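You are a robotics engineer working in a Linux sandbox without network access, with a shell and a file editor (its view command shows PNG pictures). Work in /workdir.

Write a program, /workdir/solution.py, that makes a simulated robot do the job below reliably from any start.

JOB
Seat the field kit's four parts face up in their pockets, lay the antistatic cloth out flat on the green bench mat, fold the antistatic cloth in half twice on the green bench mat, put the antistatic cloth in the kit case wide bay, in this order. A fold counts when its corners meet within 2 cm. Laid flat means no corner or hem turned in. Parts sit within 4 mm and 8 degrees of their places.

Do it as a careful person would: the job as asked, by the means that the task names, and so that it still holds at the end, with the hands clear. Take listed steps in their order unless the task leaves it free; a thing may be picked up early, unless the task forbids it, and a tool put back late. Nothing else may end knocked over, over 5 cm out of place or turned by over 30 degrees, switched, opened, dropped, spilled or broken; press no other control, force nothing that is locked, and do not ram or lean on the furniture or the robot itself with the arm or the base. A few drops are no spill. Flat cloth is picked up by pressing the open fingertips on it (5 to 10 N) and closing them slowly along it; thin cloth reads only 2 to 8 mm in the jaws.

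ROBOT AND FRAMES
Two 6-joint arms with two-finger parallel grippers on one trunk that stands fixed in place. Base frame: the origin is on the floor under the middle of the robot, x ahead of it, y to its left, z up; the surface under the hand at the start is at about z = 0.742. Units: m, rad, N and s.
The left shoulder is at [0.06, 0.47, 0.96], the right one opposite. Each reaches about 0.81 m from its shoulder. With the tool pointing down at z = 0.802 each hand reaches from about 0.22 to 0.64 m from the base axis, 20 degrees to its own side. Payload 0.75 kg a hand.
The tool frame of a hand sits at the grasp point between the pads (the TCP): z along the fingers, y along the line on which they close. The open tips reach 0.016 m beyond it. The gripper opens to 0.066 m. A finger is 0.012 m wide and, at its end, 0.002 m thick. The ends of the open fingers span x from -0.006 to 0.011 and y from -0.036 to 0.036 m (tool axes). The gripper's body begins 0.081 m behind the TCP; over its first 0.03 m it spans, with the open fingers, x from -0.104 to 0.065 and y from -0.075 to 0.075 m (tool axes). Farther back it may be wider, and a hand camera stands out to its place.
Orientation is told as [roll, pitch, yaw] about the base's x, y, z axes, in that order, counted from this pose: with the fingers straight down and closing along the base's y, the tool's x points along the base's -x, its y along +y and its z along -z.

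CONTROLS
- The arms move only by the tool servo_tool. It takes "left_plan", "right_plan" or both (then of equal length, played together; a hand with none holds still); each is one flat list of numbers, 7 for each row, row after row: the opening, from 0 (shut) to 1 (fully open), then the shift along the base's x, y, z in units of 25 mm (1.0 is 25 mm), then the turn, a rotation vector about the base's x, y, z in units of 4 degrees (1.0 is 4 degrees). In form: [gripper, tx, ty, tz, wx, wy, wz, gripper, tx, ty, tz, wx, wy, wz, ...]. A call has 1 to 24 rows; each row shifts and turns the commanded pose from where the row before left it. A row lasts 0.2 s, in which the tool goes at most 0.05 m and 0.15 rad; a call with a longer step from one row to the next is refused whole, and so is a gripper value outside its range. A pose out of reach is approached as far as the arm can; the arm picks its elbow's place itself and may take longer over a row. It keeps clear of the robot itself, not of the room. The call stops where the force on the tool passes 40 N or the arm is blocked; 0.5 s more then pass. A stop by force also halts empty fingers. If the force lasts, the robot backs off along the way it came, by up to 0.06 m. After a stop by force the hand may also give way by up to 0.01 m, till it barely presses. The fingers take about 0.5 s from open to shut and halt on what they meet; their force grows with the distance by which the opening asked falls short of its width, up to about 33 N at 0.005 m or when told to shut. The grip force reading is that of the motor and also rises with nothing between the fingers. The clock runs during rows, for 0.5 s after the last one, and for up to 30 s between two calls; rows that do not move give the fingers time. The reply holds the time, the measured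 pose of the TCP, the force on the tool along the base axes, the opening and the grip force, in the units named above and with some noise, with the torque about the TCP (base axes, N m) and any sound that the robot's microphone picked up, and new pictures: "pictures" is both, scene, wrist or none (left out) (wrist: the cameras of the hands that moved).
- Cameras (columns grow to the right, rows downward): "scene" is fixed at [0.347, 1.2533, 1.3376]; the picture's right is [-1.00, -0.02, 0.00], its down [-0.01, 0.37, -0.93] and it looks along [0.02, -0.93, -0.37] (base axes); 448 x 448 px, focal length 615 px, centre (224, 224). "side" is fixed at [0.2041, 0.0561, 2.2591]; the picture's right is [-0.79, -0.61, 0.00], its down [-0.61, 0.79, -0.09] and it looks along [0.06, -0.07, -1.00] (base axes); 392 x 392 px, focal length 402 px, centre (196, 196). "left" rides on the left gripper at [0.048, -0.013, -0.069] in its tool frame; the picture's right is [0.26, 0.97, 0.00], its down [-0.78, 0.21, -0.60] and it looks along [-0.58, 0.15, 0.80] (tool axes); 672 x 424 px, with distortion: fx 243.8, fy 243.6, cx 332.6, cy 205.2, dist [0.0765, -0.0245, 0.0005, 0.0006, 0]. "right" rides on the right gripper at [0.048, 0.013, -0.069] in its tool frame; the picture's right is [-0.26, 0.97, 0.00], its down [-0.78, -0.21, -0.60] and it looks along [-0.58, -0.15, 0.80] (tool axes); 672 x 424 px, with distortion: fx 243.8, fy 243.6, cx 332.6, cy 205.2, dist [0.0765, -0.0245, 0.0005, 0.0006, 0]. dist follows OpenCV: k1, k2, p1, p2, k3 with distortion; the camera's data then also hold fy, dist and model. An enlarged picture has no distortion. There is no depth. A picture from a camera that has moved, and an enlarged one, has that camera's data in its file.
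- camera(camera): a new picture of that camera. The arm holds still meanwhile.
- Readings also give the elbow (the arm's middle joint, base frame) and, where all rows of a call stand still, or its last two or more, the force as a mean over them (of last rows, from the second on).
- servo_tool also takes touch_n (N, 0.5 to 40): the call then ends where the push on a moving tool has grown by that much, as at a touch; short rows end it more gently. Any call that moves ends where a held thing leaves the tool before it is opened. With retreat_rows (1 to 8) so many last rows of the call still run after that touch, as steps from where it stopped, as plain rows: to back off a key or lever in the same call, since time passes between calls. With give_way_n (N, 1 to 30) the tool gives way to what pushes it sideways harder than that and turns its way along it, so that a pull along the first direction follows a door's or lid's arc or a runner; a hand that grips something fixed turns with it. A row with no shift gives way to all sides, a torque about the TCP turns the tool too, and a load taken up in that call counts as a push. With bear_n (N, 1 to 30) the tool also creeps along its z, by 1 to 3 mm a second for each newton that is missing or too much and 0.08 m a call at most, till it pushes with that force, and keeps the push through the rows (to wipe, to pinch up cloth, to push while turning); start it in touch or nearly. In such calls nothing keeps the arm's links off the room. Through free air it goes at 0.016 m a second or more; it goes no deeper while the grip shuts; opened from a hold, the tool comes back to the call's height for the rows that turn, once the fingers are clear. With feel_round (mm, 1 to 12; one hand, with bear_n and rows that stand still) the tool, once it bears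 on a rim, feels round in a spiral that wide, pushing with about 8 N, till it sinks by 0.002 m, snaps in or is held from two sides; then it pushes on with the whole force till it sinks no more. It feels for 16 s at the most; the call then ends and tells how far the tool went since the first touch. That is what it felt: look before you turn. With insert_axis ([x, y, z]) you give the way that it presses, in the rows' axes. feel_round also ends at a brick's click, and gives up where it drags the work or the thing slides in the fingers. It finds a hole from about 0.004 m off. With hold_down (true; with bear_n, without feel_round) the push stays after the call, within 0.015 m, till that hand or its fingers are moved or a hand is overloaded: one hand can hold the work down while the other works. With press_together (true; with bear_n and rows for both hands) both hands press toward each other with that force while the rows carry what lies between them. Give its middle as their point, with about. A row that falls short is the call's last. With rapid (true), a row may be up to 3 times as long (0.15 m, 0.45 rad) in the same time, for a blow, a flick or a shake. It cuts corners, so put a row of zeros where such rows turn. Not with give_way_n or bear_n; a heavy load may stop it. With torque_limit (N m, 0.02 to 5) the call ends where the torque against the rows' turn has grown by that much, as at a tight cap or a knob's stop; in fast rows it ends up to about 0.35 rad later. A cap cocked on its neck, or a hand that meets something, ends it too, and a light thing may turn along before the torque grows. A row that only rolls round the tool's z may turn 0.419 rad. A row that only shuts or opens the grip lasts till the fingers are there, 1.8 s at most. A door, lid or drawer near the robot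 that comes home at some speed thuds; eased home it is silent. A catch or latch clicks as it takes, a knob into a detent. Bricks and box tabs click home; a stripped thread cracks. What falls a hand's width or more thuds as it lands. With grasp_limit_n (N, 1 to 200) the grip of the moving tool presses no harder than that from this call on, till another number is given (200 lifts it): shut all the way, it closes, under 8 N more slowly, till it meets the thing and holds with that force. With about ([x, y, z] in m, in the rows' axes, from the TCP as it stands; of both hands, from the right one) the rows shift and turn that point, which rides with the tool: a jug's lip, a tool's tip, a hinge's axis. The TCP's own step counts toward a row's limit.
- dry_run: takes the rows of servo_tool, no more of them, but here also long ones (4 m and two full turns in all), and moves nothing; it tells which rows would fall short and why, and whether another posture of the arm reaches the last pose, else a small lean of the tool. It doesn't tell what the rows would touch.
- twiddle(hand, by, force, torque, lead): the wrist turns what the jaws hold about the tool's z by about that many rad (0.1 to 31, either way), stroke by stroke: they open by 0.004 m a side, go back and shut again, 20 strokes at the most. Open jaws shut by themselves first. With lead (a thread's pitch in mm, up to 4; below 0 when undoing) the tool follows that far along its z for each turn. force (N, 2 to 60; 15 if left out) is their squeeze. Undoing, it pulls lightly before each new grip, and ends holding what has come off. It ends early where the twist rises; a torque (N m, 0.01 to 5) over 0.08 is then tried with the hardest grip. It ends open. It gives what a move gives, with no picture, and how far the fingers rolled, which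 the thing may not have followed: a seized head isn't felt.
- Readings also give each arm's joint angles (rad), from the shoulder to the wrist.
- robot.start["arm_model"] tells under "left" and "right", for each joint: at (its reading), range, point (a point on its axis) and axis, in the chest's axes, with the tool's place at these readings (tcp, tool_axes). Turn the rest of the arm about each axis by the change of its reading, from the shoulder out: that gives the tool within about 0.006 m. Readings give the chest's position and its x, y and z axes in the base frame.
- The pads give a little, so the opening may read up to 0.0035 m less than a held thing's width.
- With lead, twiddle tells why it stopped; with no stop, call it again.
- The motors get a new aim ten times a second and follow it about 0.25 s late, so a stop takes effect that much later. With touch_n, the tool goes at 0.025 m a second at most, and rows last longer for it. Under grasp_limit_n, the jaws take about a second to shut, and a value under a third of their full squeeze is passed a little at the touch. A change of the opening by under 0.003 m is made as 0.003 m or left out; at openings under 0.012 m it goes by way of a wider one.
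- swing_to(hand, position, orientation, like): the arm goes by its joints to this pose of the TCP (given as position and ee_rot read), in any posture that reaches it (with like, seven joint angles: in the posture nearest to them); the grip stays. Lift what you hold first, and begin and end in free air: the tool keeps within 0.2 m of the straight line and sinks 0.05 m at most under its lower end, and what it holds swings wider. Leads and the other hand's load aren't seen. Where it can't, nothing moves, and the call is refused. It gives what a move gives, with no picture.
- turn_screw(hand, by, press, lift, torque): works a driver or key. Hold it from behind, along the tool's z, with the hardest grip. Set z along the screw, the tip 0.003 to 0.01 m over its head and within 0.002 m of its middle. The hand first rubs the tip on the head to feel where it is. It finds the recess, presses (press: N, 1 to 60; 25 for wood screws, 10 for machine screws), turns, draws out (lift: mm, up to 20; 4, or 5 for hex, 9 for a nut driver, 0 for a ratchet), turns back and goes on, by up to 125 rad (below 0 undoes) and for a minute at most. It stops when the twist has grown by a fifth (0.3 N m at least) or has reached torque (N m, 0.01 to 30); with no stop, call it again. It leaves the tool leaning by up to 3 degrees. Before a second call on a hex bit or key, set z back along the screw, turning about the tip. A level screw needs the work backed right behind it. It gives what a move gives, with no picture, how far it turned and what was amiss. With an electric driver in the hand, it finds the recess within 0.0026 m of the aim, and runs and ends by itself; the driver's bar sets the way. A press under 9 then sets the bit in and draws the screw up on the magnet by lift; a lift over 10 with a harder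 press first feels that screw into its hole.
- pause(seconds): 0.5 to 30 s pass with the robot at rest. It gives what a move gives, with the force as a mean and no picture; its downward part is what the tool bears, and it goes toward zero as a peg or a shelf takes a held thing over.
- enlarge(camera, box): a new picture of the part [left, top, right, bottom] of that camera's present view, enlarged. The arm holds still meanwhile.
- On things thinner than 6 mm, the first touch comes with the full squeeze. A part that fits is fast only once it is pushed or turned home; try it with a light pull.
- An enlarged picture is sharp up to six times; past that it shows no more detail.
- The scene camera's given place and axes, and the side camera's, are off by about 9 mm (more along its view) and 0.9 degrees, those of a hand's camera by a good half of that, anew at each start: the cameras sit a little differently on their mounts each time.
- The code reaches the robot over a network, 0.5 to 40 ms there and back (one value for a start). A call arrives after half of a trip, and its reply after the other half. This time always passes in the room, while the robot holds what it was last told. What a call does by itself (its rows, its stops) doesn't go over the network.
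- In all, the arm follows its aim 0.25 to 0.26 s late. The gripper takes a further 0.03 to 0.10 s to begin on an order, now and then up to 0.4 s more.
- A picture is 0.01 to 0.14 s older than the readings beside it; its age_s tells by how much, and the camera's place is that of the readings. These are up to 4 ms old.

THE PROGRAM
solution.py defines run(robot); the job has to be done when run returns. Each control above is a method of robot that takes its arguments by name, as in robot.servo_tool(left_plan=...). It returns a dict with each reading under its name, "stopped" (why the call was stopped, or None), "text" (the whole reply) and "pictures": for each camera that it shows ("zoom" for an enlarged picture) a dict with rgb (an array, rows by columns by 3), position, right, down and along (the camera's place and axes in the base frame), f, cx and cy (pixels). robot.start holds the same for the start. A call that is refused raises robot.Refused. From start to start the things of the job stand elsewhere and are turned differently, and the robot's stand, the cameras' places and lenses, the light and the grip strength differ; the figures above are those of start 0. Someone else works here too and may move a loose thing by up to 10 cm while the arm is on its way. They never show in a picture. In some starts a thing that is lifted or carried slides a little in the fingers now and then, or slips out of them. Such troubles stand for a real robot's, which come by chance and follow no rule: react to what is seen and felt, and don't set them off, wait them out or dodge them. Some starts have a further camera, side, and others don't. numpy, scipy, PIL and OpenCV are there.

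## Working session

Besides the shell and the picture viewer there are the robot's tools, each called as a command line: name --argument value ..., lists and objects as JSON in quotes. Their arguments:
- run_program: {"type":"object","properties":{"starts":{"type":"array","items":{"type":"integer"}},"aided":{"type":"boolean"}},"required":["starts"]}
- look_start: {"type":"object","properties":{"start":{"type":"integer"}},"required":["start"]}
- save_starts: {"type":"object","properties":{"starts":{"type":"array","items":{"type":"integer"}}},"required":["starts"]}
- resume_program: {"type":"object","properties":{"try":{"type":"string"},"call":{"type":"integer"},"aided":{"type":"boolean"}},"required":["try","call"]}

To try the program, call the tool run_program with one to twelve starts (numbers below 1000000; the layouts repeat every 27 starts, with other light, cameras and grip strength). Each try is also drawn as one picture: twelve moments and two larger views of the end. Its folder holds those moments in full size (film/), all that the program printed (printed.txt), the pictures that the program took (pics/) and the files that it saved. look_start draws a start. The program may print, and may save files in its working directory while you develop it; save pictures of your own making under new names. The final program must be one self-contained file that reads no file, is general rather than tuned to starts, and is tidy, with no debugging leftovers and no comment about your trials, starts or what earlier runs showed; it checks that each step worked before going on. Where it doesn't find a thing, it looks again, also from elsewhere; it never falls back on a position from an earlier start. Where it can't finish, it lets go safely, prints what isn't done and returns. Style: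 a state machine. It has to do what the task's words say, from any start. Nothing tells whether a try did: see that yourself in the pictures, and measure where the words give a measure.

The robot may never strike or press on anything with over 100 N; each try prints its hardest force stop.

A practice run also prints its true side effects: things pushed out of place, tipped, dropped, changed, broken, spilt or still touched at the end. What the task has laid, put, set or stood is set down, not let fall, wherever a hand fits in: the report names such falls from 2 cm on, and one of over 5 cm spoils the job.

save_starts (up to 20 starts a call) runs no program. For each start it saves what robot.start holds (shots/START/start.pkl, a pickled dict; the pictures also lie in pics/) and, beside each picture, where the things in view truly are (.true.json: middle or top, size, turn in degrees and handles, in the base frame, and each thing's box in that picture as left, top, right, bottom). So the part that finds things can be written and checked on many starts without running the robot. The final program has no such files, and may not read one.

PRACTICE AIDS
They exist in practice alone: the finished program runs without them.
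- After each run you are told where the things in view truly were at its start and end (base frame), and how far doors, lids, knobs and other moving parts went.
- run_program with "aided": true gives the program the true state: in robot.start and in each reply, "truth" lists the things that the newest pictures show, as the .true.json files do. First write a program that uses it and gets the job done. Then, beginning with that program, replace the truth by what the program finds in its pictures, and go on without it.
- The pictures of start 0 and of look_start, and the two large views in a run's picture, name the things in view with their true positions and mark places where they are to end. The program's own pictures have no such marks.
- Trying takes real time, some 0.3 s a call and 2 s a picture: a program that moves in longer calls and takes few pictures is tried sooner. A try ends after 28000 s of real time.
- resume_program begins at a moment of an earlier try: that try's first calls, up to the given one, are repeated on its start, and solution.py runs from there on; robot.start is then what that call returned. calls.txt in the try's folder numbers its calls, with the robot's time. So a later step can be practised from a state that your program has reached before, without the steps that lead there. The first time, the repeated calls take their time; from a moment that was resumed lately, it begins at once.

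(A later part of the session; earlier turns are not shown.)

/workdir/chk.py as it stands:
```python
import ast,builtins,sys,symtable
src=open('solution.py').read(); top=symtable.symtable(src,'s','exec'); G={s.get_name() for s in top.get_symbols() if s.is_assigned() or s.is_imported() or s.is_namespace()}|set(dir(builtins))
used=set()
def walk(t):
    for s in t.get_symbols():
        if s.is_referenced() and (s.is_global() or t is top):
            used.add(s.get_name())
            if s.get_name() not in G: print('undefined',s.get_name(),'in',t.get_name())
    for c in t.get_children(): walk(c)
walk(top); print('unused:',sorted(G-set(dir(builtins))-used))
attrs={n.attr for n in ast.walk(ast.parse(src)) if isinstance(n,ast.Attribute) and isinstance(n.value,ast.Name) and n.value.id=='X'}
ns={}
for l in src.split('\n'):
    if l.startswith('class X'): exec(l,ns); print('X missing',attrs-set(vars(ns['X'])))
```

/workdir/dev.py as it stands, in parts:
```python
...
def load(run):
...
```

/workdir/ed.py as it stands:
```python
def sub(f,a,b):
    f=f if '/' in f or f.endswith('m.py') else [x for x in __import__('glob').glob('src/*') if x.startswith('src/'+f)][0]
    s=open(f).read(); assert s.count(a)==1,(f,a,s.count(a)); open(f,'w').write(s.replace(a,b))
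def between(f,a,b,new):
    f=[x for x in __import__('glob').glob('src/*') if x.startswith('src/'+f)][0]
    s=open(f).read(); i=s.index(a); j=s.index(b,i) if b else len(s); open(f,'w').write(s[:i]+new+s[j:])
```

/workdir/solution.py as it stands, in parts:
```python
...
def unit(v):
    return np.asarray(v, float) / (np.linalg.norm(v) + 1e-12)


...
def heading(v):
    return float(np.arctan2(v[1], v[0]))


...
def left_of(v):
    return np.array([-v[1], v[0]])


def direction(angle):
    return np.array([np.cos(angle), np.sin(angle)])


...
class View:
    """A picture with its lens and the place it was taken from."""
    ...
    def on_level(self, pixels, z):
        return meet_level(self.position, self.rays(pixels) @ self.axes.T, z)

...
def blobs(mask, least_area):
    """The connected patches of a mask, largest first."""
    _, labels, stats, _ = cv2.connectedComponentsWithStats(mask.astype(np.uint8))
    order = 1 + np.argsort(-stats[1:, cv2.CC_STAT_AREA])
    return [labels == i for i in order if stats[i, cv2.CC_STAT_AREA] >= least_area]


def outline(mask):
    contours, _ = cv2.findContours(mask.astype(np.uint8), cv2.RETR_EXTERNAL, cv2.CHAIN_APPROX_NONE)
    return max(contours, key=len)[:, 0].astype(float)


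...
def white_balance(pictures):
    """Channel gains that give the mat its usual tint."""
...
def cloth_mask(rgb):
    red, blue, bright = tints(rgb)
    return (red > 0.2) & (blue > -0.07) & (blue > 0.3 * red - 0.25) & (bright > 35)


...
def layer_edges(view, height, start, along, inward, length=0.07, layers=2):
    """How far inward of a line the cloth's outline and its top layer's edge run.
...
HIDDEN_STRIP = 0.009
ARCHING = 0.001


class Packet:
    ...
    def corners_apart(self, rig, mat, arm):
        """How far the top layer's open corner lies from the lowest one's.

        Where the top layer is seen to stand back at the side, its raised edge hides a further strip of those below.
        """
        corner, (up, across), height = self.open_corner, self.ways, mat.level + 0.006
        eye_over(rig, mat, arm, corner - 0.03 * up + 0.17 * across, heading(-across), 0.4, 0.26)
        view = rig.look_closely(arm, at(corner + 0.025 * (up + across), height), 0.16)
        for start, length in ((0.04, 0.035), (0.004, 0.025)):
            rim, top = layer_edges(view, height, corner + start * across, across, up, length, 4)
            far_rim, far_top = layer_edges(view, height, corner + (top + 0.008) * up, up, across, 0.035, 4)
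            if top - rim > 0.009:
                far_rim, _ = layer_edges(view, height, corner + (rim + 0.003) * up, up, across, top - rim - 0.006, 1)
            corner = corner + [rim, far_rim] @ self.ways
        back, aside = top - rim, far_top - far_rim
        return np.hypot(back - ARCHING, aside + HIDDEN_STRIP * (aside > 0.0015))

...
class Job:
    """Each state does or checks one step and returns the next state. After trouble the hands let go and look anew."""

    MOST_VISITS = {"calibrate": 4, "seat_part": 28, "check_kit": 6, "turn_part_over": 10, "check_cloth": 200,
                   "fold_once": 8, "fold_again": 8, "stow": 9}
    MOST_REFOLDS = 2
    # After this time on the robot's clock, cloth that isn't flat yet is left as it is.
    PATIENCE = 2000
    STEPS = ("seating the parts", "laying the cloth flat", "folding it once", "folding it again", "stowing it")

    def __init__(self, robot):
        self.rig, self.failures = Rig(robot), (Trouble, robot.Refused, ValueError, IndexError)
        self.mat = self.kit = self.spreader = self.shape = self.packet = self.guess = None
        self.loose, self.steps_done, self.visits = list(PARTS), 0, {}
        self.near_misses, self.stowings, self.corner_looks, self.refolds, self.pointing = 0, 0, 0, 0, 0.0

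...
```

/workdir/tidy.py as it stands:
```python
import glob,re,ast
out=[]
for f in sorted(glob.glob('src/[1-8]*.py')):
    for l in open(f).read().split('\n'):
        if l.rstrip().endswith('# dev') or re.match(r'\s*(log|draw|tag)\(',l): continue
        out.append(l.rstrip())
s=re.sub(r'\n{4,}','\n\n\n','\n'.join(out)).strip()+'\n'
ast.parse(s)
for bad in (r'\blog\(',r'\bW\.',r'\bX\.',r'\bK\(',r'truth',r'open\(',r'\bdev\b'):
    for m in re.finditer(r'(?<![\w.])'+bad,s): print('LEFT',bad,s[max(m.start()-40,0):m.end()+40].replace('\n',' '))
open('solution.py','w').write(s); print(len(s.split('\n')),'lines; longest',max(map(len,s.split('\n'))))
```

View /workdir/v/a.png

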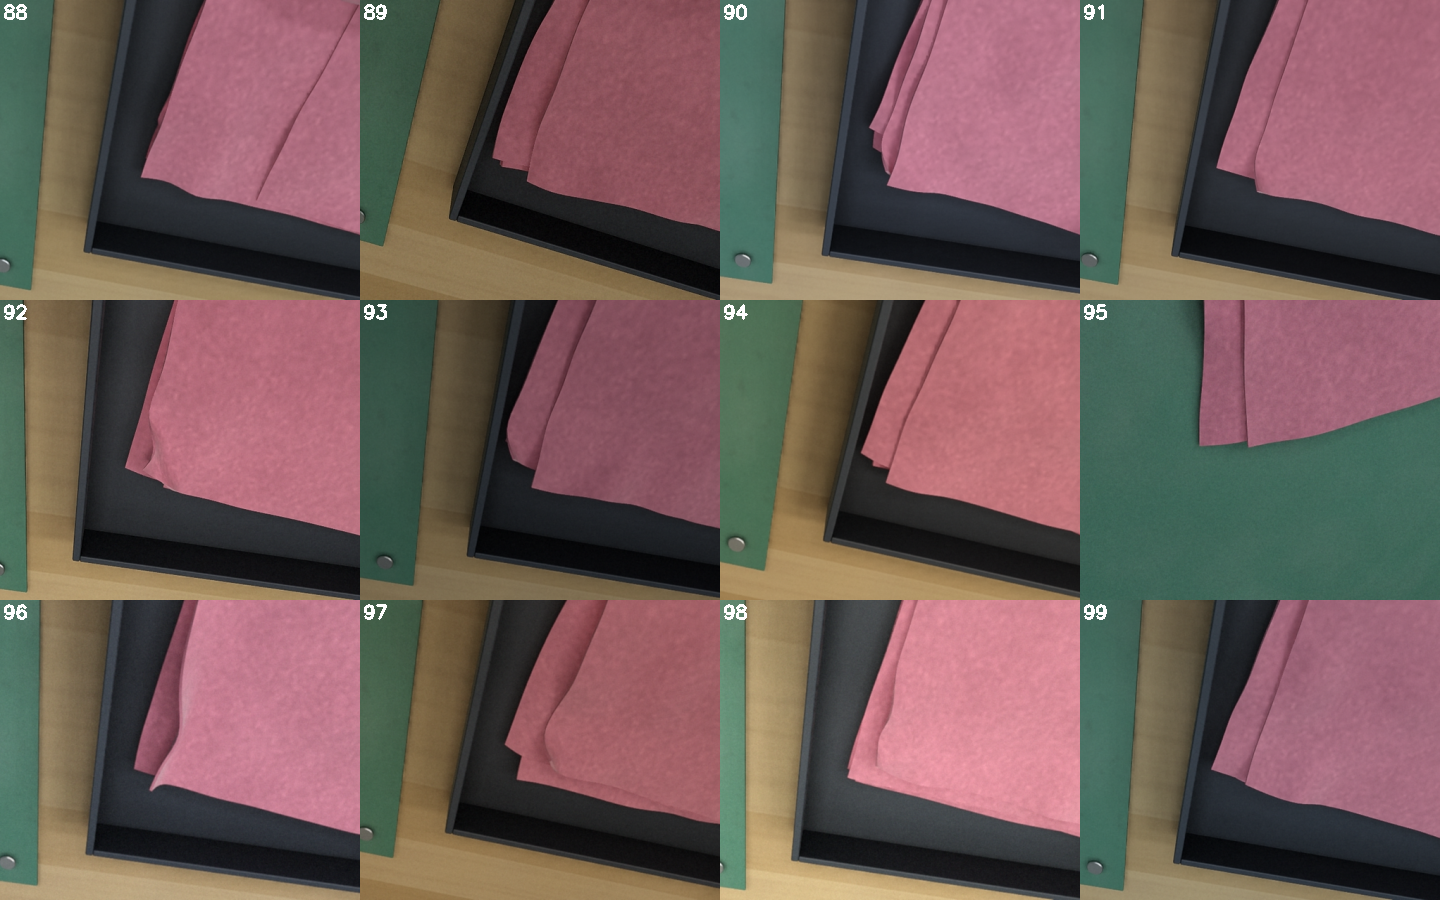

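View /workdir/v/b.png

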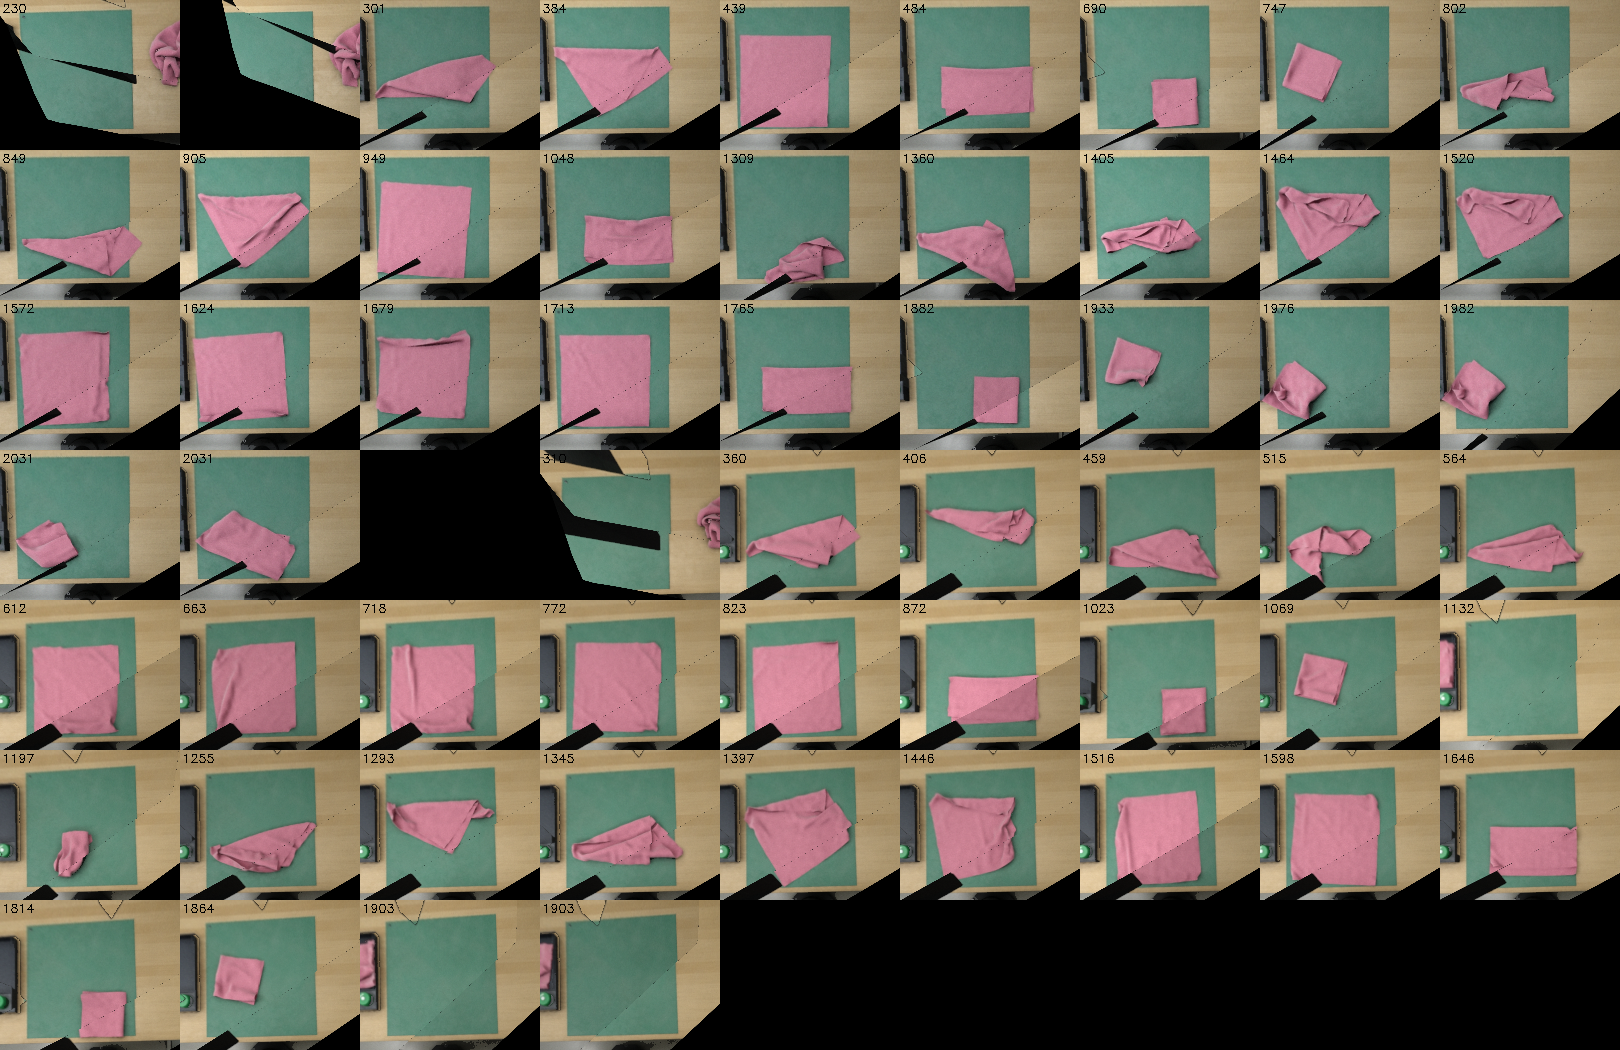

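View /workdir/runs/094_start91/film.png

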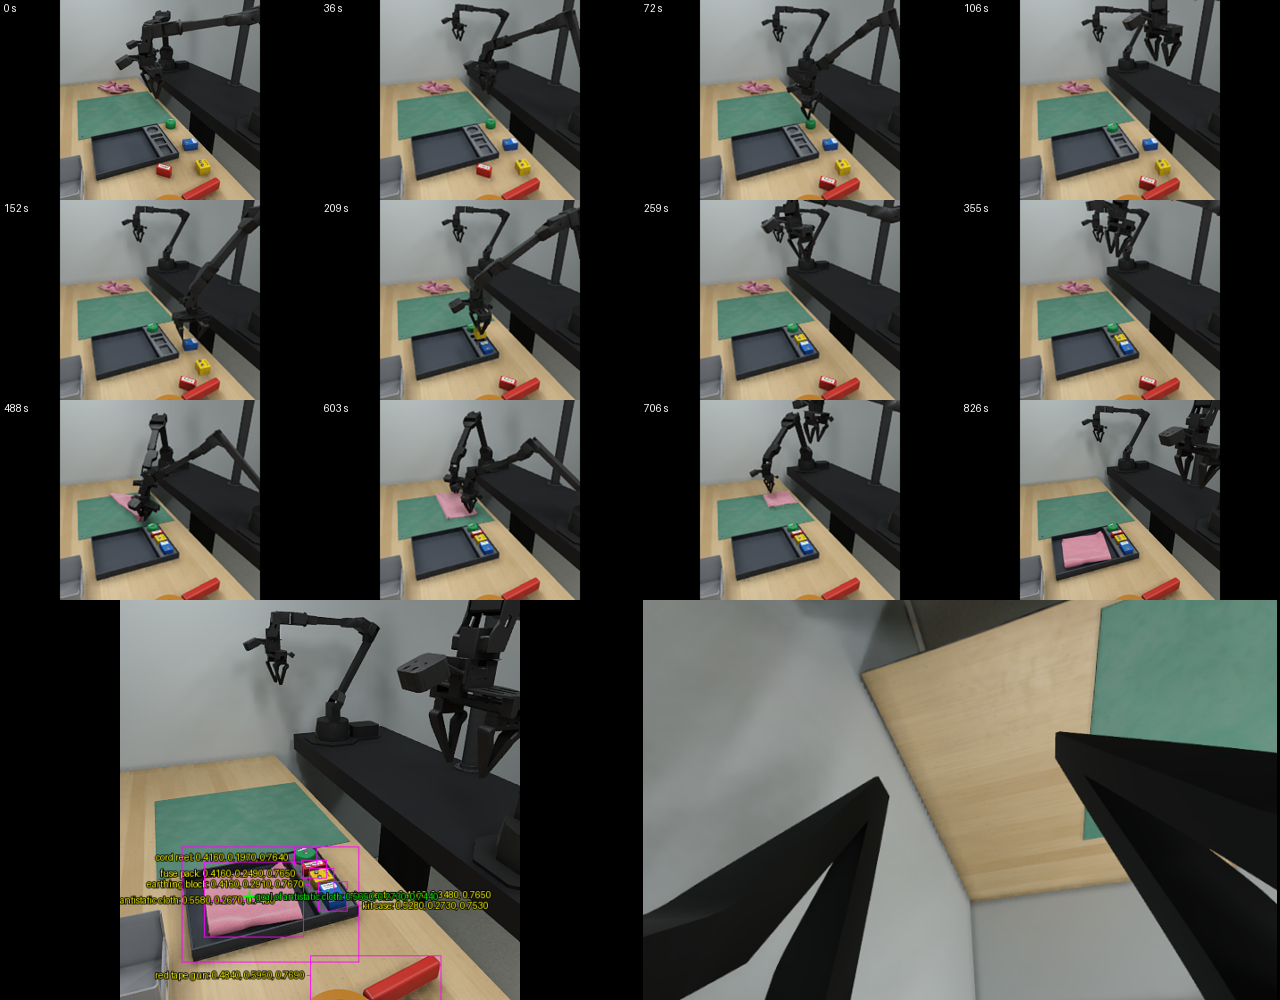

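```bash
cd /workdir; cat > t2.py <<'E'
import glob,re,json,cv2,numpy as np
import solution as S
TR={76:(12.8,18),77:(9.2,12.2),78:(13.3,15.6),79:(18,24),80:(20.2,25),83:(53,53),84:(18.4,20.5),85:(15,18),86:(20.6,20.6),87:(12,12.4),
88:(58,58),89:(21.8,21.9),90:(22.5,25.5),91:(21,24.1),92:(21.2,22.1),93:(18.6,24.5),94:(16.1,17.5),96:(13,17.6),97:(23.3,28.2),98:(21.2,26.6),99:(17,18.4)}
def num(f): return int(re.search(r'(\d+)_',f.split('/')[-1]).group(1))
def pic(f):
    j=json.load(open(f[:-3]+'json')); j={k:(np.array(v) if isinstance(v,list) else v) for k,v in j.items()}; j['rgb']=cv2.imread(f)[...,::-1].copy(); return j
for s in range(76,100):
    d=glob.glob('runs/09[34]_start%d'%s)[0]
    gains={a:S.white_balance([pic(f)['rgb'].astype(np.float32) for f in sorted(glob.glob(d+'/pics/*_%s.png'%a),key=num)[2:8]]) for a in('left','right')}
    F=sorted(glob.glob(d+'/pics/*zoom*.png'),key=num); out=[]
    for f in F:
        p=pic(f); arm=max([g for g in glob.glob(d+'/pics/*t.png') if num(g)<num(f)],key=num).split('_')[-1][:-4]
        v=S.View(p,p['position'],np.array([p['right'],p['down'],p['along']]).T); v.rgb=v.rgb*gains[arm]
        h=0.748; c=v.on_level(np.array([[336.,211.]]),h)[0][:2]
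        m=S.cloth_mask(v.rgb); pts=v.on_level(S.outline(S.blobs(m,3000)[0]),h)[:,:2]
        across=S.unit(p['position'][:2]-c); across=S.direction(S.heading(across)-0.36); best=None
        up=-S.left_of(across)
        inner=S.outline(S.blobs(m,3000)[0]); keep=(inner[:,0]>3)&(inner[:,0]<668)&(inner[:,1]>3)&(inner[:,1]<418); q=pts[keep]
        a=min(np.arange(-0.6,0.6,0.01),key=lambda a:np.minimum(q@S.direction(S.heading(up)+a)-(q@S.direction(S.heading(up)+a)).min(),q@S.direction(S.heading(across)+a)-(q@S.direction(S.heading(across)+a)).min()).mean())
        up=S.direction(S.heading(up)+a); across=S.left_of(up); corner=np.percentile(q@up,5)*up+np.percentile(q@across,5)*across
        try:
            for start,length in ((0.04,0.035),(0.004,0.025)):
                rim,top=S.layer_edges(v,h,corner+start*across,across,up,length,4)
                fr,ft=S.layer_edges(v,h,corner+(top+0.008)*up,up,across,0.035,4)
                if top-rim>0.009: fr,_=S.layer_edges(v,h,corner+(rim+0.003)*up,up,across,top-rim-0.006,1)
                corner=corner+[rim,fr]@np.array([up,across])
            b,a=(top-rim)*1e3,(ft-fr)*1e3; out.append('%s %.0f,%.0f=%.0f'%(arm[0],b,a,np.hypot(b,a+9*(a>1.5))))
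        except S.Trouble as t: out.append('?')
    print(s,' | '.join(out),' true',TR.get(s),flush=True)
E
timeout 100 python t2.py
```

```text
76 r 10,2=15 | l 13,0=13  true (12.8, 18)
77 r 9,0=9 | l 10,-12=15  true (9.2, 12.2)
78 r 9,0=9 | l 14,-1=14  true (13.3, 15.6)
79 r 9,-2=9 | l 5,6=15  true (18, 24)
80 r 3,0=3 | l 4,0=4  true (20.2, 25)
81   true None
82 r 5,0=5 | l 22,-13=25 | r 11,-7=12 | l 16,-13=20  true None
83 r 6,0=6 | l 21,5=25 | r 12,-11=17 | l 9,0=9  true (53, 53)
84 r 6,0=6 | l 17,-10=20  true (18.4, 20.5)
85 r 15,1=15 | l 21,7=27 | r 16,-1=16 | l 18,-2=18  true (15, 18)
86 r 8,0=8 | l 17,-11=20  true (20.6, 20.6)
87 r 6,0=6 | l 9,-3=9  true (12, 12.4)
88 r 11,-6=13 | l 23,-11=25 | l 63,1=63  true (58, 58)
89 r 9,-1=9 | l 17,-5=18  true (21.8, 21.9)
90 r 8,0=8 | l 23,-12=26 | r 4,0=4 | l 14,-15=20  true (22.5, 25.5)
91 r 9,0=9 | l 17,-6=18  true (21, 24.1)
92 r 6,0=6 | l 9,0=9  true (21.2, 22.1)
93 r 11,-10=15 | l 23,-18=30 | r 6,0=6 | l 18,-10=20  true (18.6, 24.5)
94 r 11,-4=12 | l 22,-9=23 | r 9,0=9 | l 15,-8=17  true (16.1, 17.5)
95 r 21,-7=22  true None
96 r 8,4=15 | l 16,-5=17  true (13, 17.6)
97 r 14,-7=15 | l 17,8=24  true (23.3, 28.2)
98 r 3,0=3 | l 11,1=11  true (21.2, 26.6)
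99 r 10,-3=10 | l 17,-4=17  true (17, 18.4)
```

```bash
cd /workdir; python - <<'E'
from ed import *
sub('70','ARCHING = 0.001\n','')
sub('70','back - ARCHING','back')
sub('80','PATIENCE = 2000','PATIENCE = 7000')
sub('80','MOST_REFOLDS = 2','MOST_REFOLDS = 4')
E
python tidy.py; python chk.py; python -m py_compile solution.py && python -c "import solution; print(solution.run)"; diff tidy_094.py solution.py; echo ---; head -22 solution.py; echo ---; grep -n "#" solution.py | grep -v -- "-----" | cut -c1-170; echo ---; grep -niE "trial|debug|truth|pickle|imwrite|open\(|start [0-9]|earlier run|todo" solution.py; grep -n "print(" solution.py | cut -c1-150
```

```text
2213 lines; longest 147
unused: ['run']
<function run at 0x7f63f0ce13a0>
1950d1949
< ARCHING = 0.001
1981c1980
<         return np.hypot(back - ARCHING, aside + HIDDEN_STRIP * (aside > 0.0015))
---
>         return np.hypot(back, aside + HIDDEN_STRIP * (aside > 0.0015))
2051c2050
<     MOST_REFOLDS = 2
---
>     MOST_REFOLDS = 4
2053c2052
<     PATIENCE = 2000
---
>     PATIENCE = 7000
---
import copy
import itertools
import re

import cv2
import numpy as np
from scipy.ndimage import gaussian_filter1d, map_coordinates
from scipy.optimize import least_squares
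from scipy.spatial.transform import Rotation

UP = np.array([0.0, 0.0, 1.0])
TOOL_DOWN = np.diag([-1.0, 1.0, -1.0])
TIP_LENGTH = 0.016
FULL_OPENING = 0.066


class Trouble(Exception):
    """A step went wrong; the state machine decides how to go on."""


# ---------------------------------------------------------------- geometry

---
1727:# Where the first fold is pinched, in the order tried: how far in from the hem, and how wide.
1729:# Laying the first fold: how far the hands still have to go, and the share of the cloth that still hangs.
1731:# The second fold: share of the way, offset towards the first crease, height, swing and lean of the hand.
1740:# The top half is aimed this far past the lower one's corner, as it creeps back when the packet is drawn about.
2051:    # After this time on the robot's clock, cloth that isn't flat yet is left as it is.
---
2071:                print("%s: %s" % (name, str(trouble)[:70]))
2074:        print("not done: " + ", ".join(self.STEPS[self.steps_done:]) if self.steps_done < len(self.STEPS) else "done")
2085:            print("letting go: %s" % trouble)
2098:                print("parking the %s hand: %s" % (arm.name, trouble))
2206:            print("the cloth lies in the bay, but its corners don't meet")
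```

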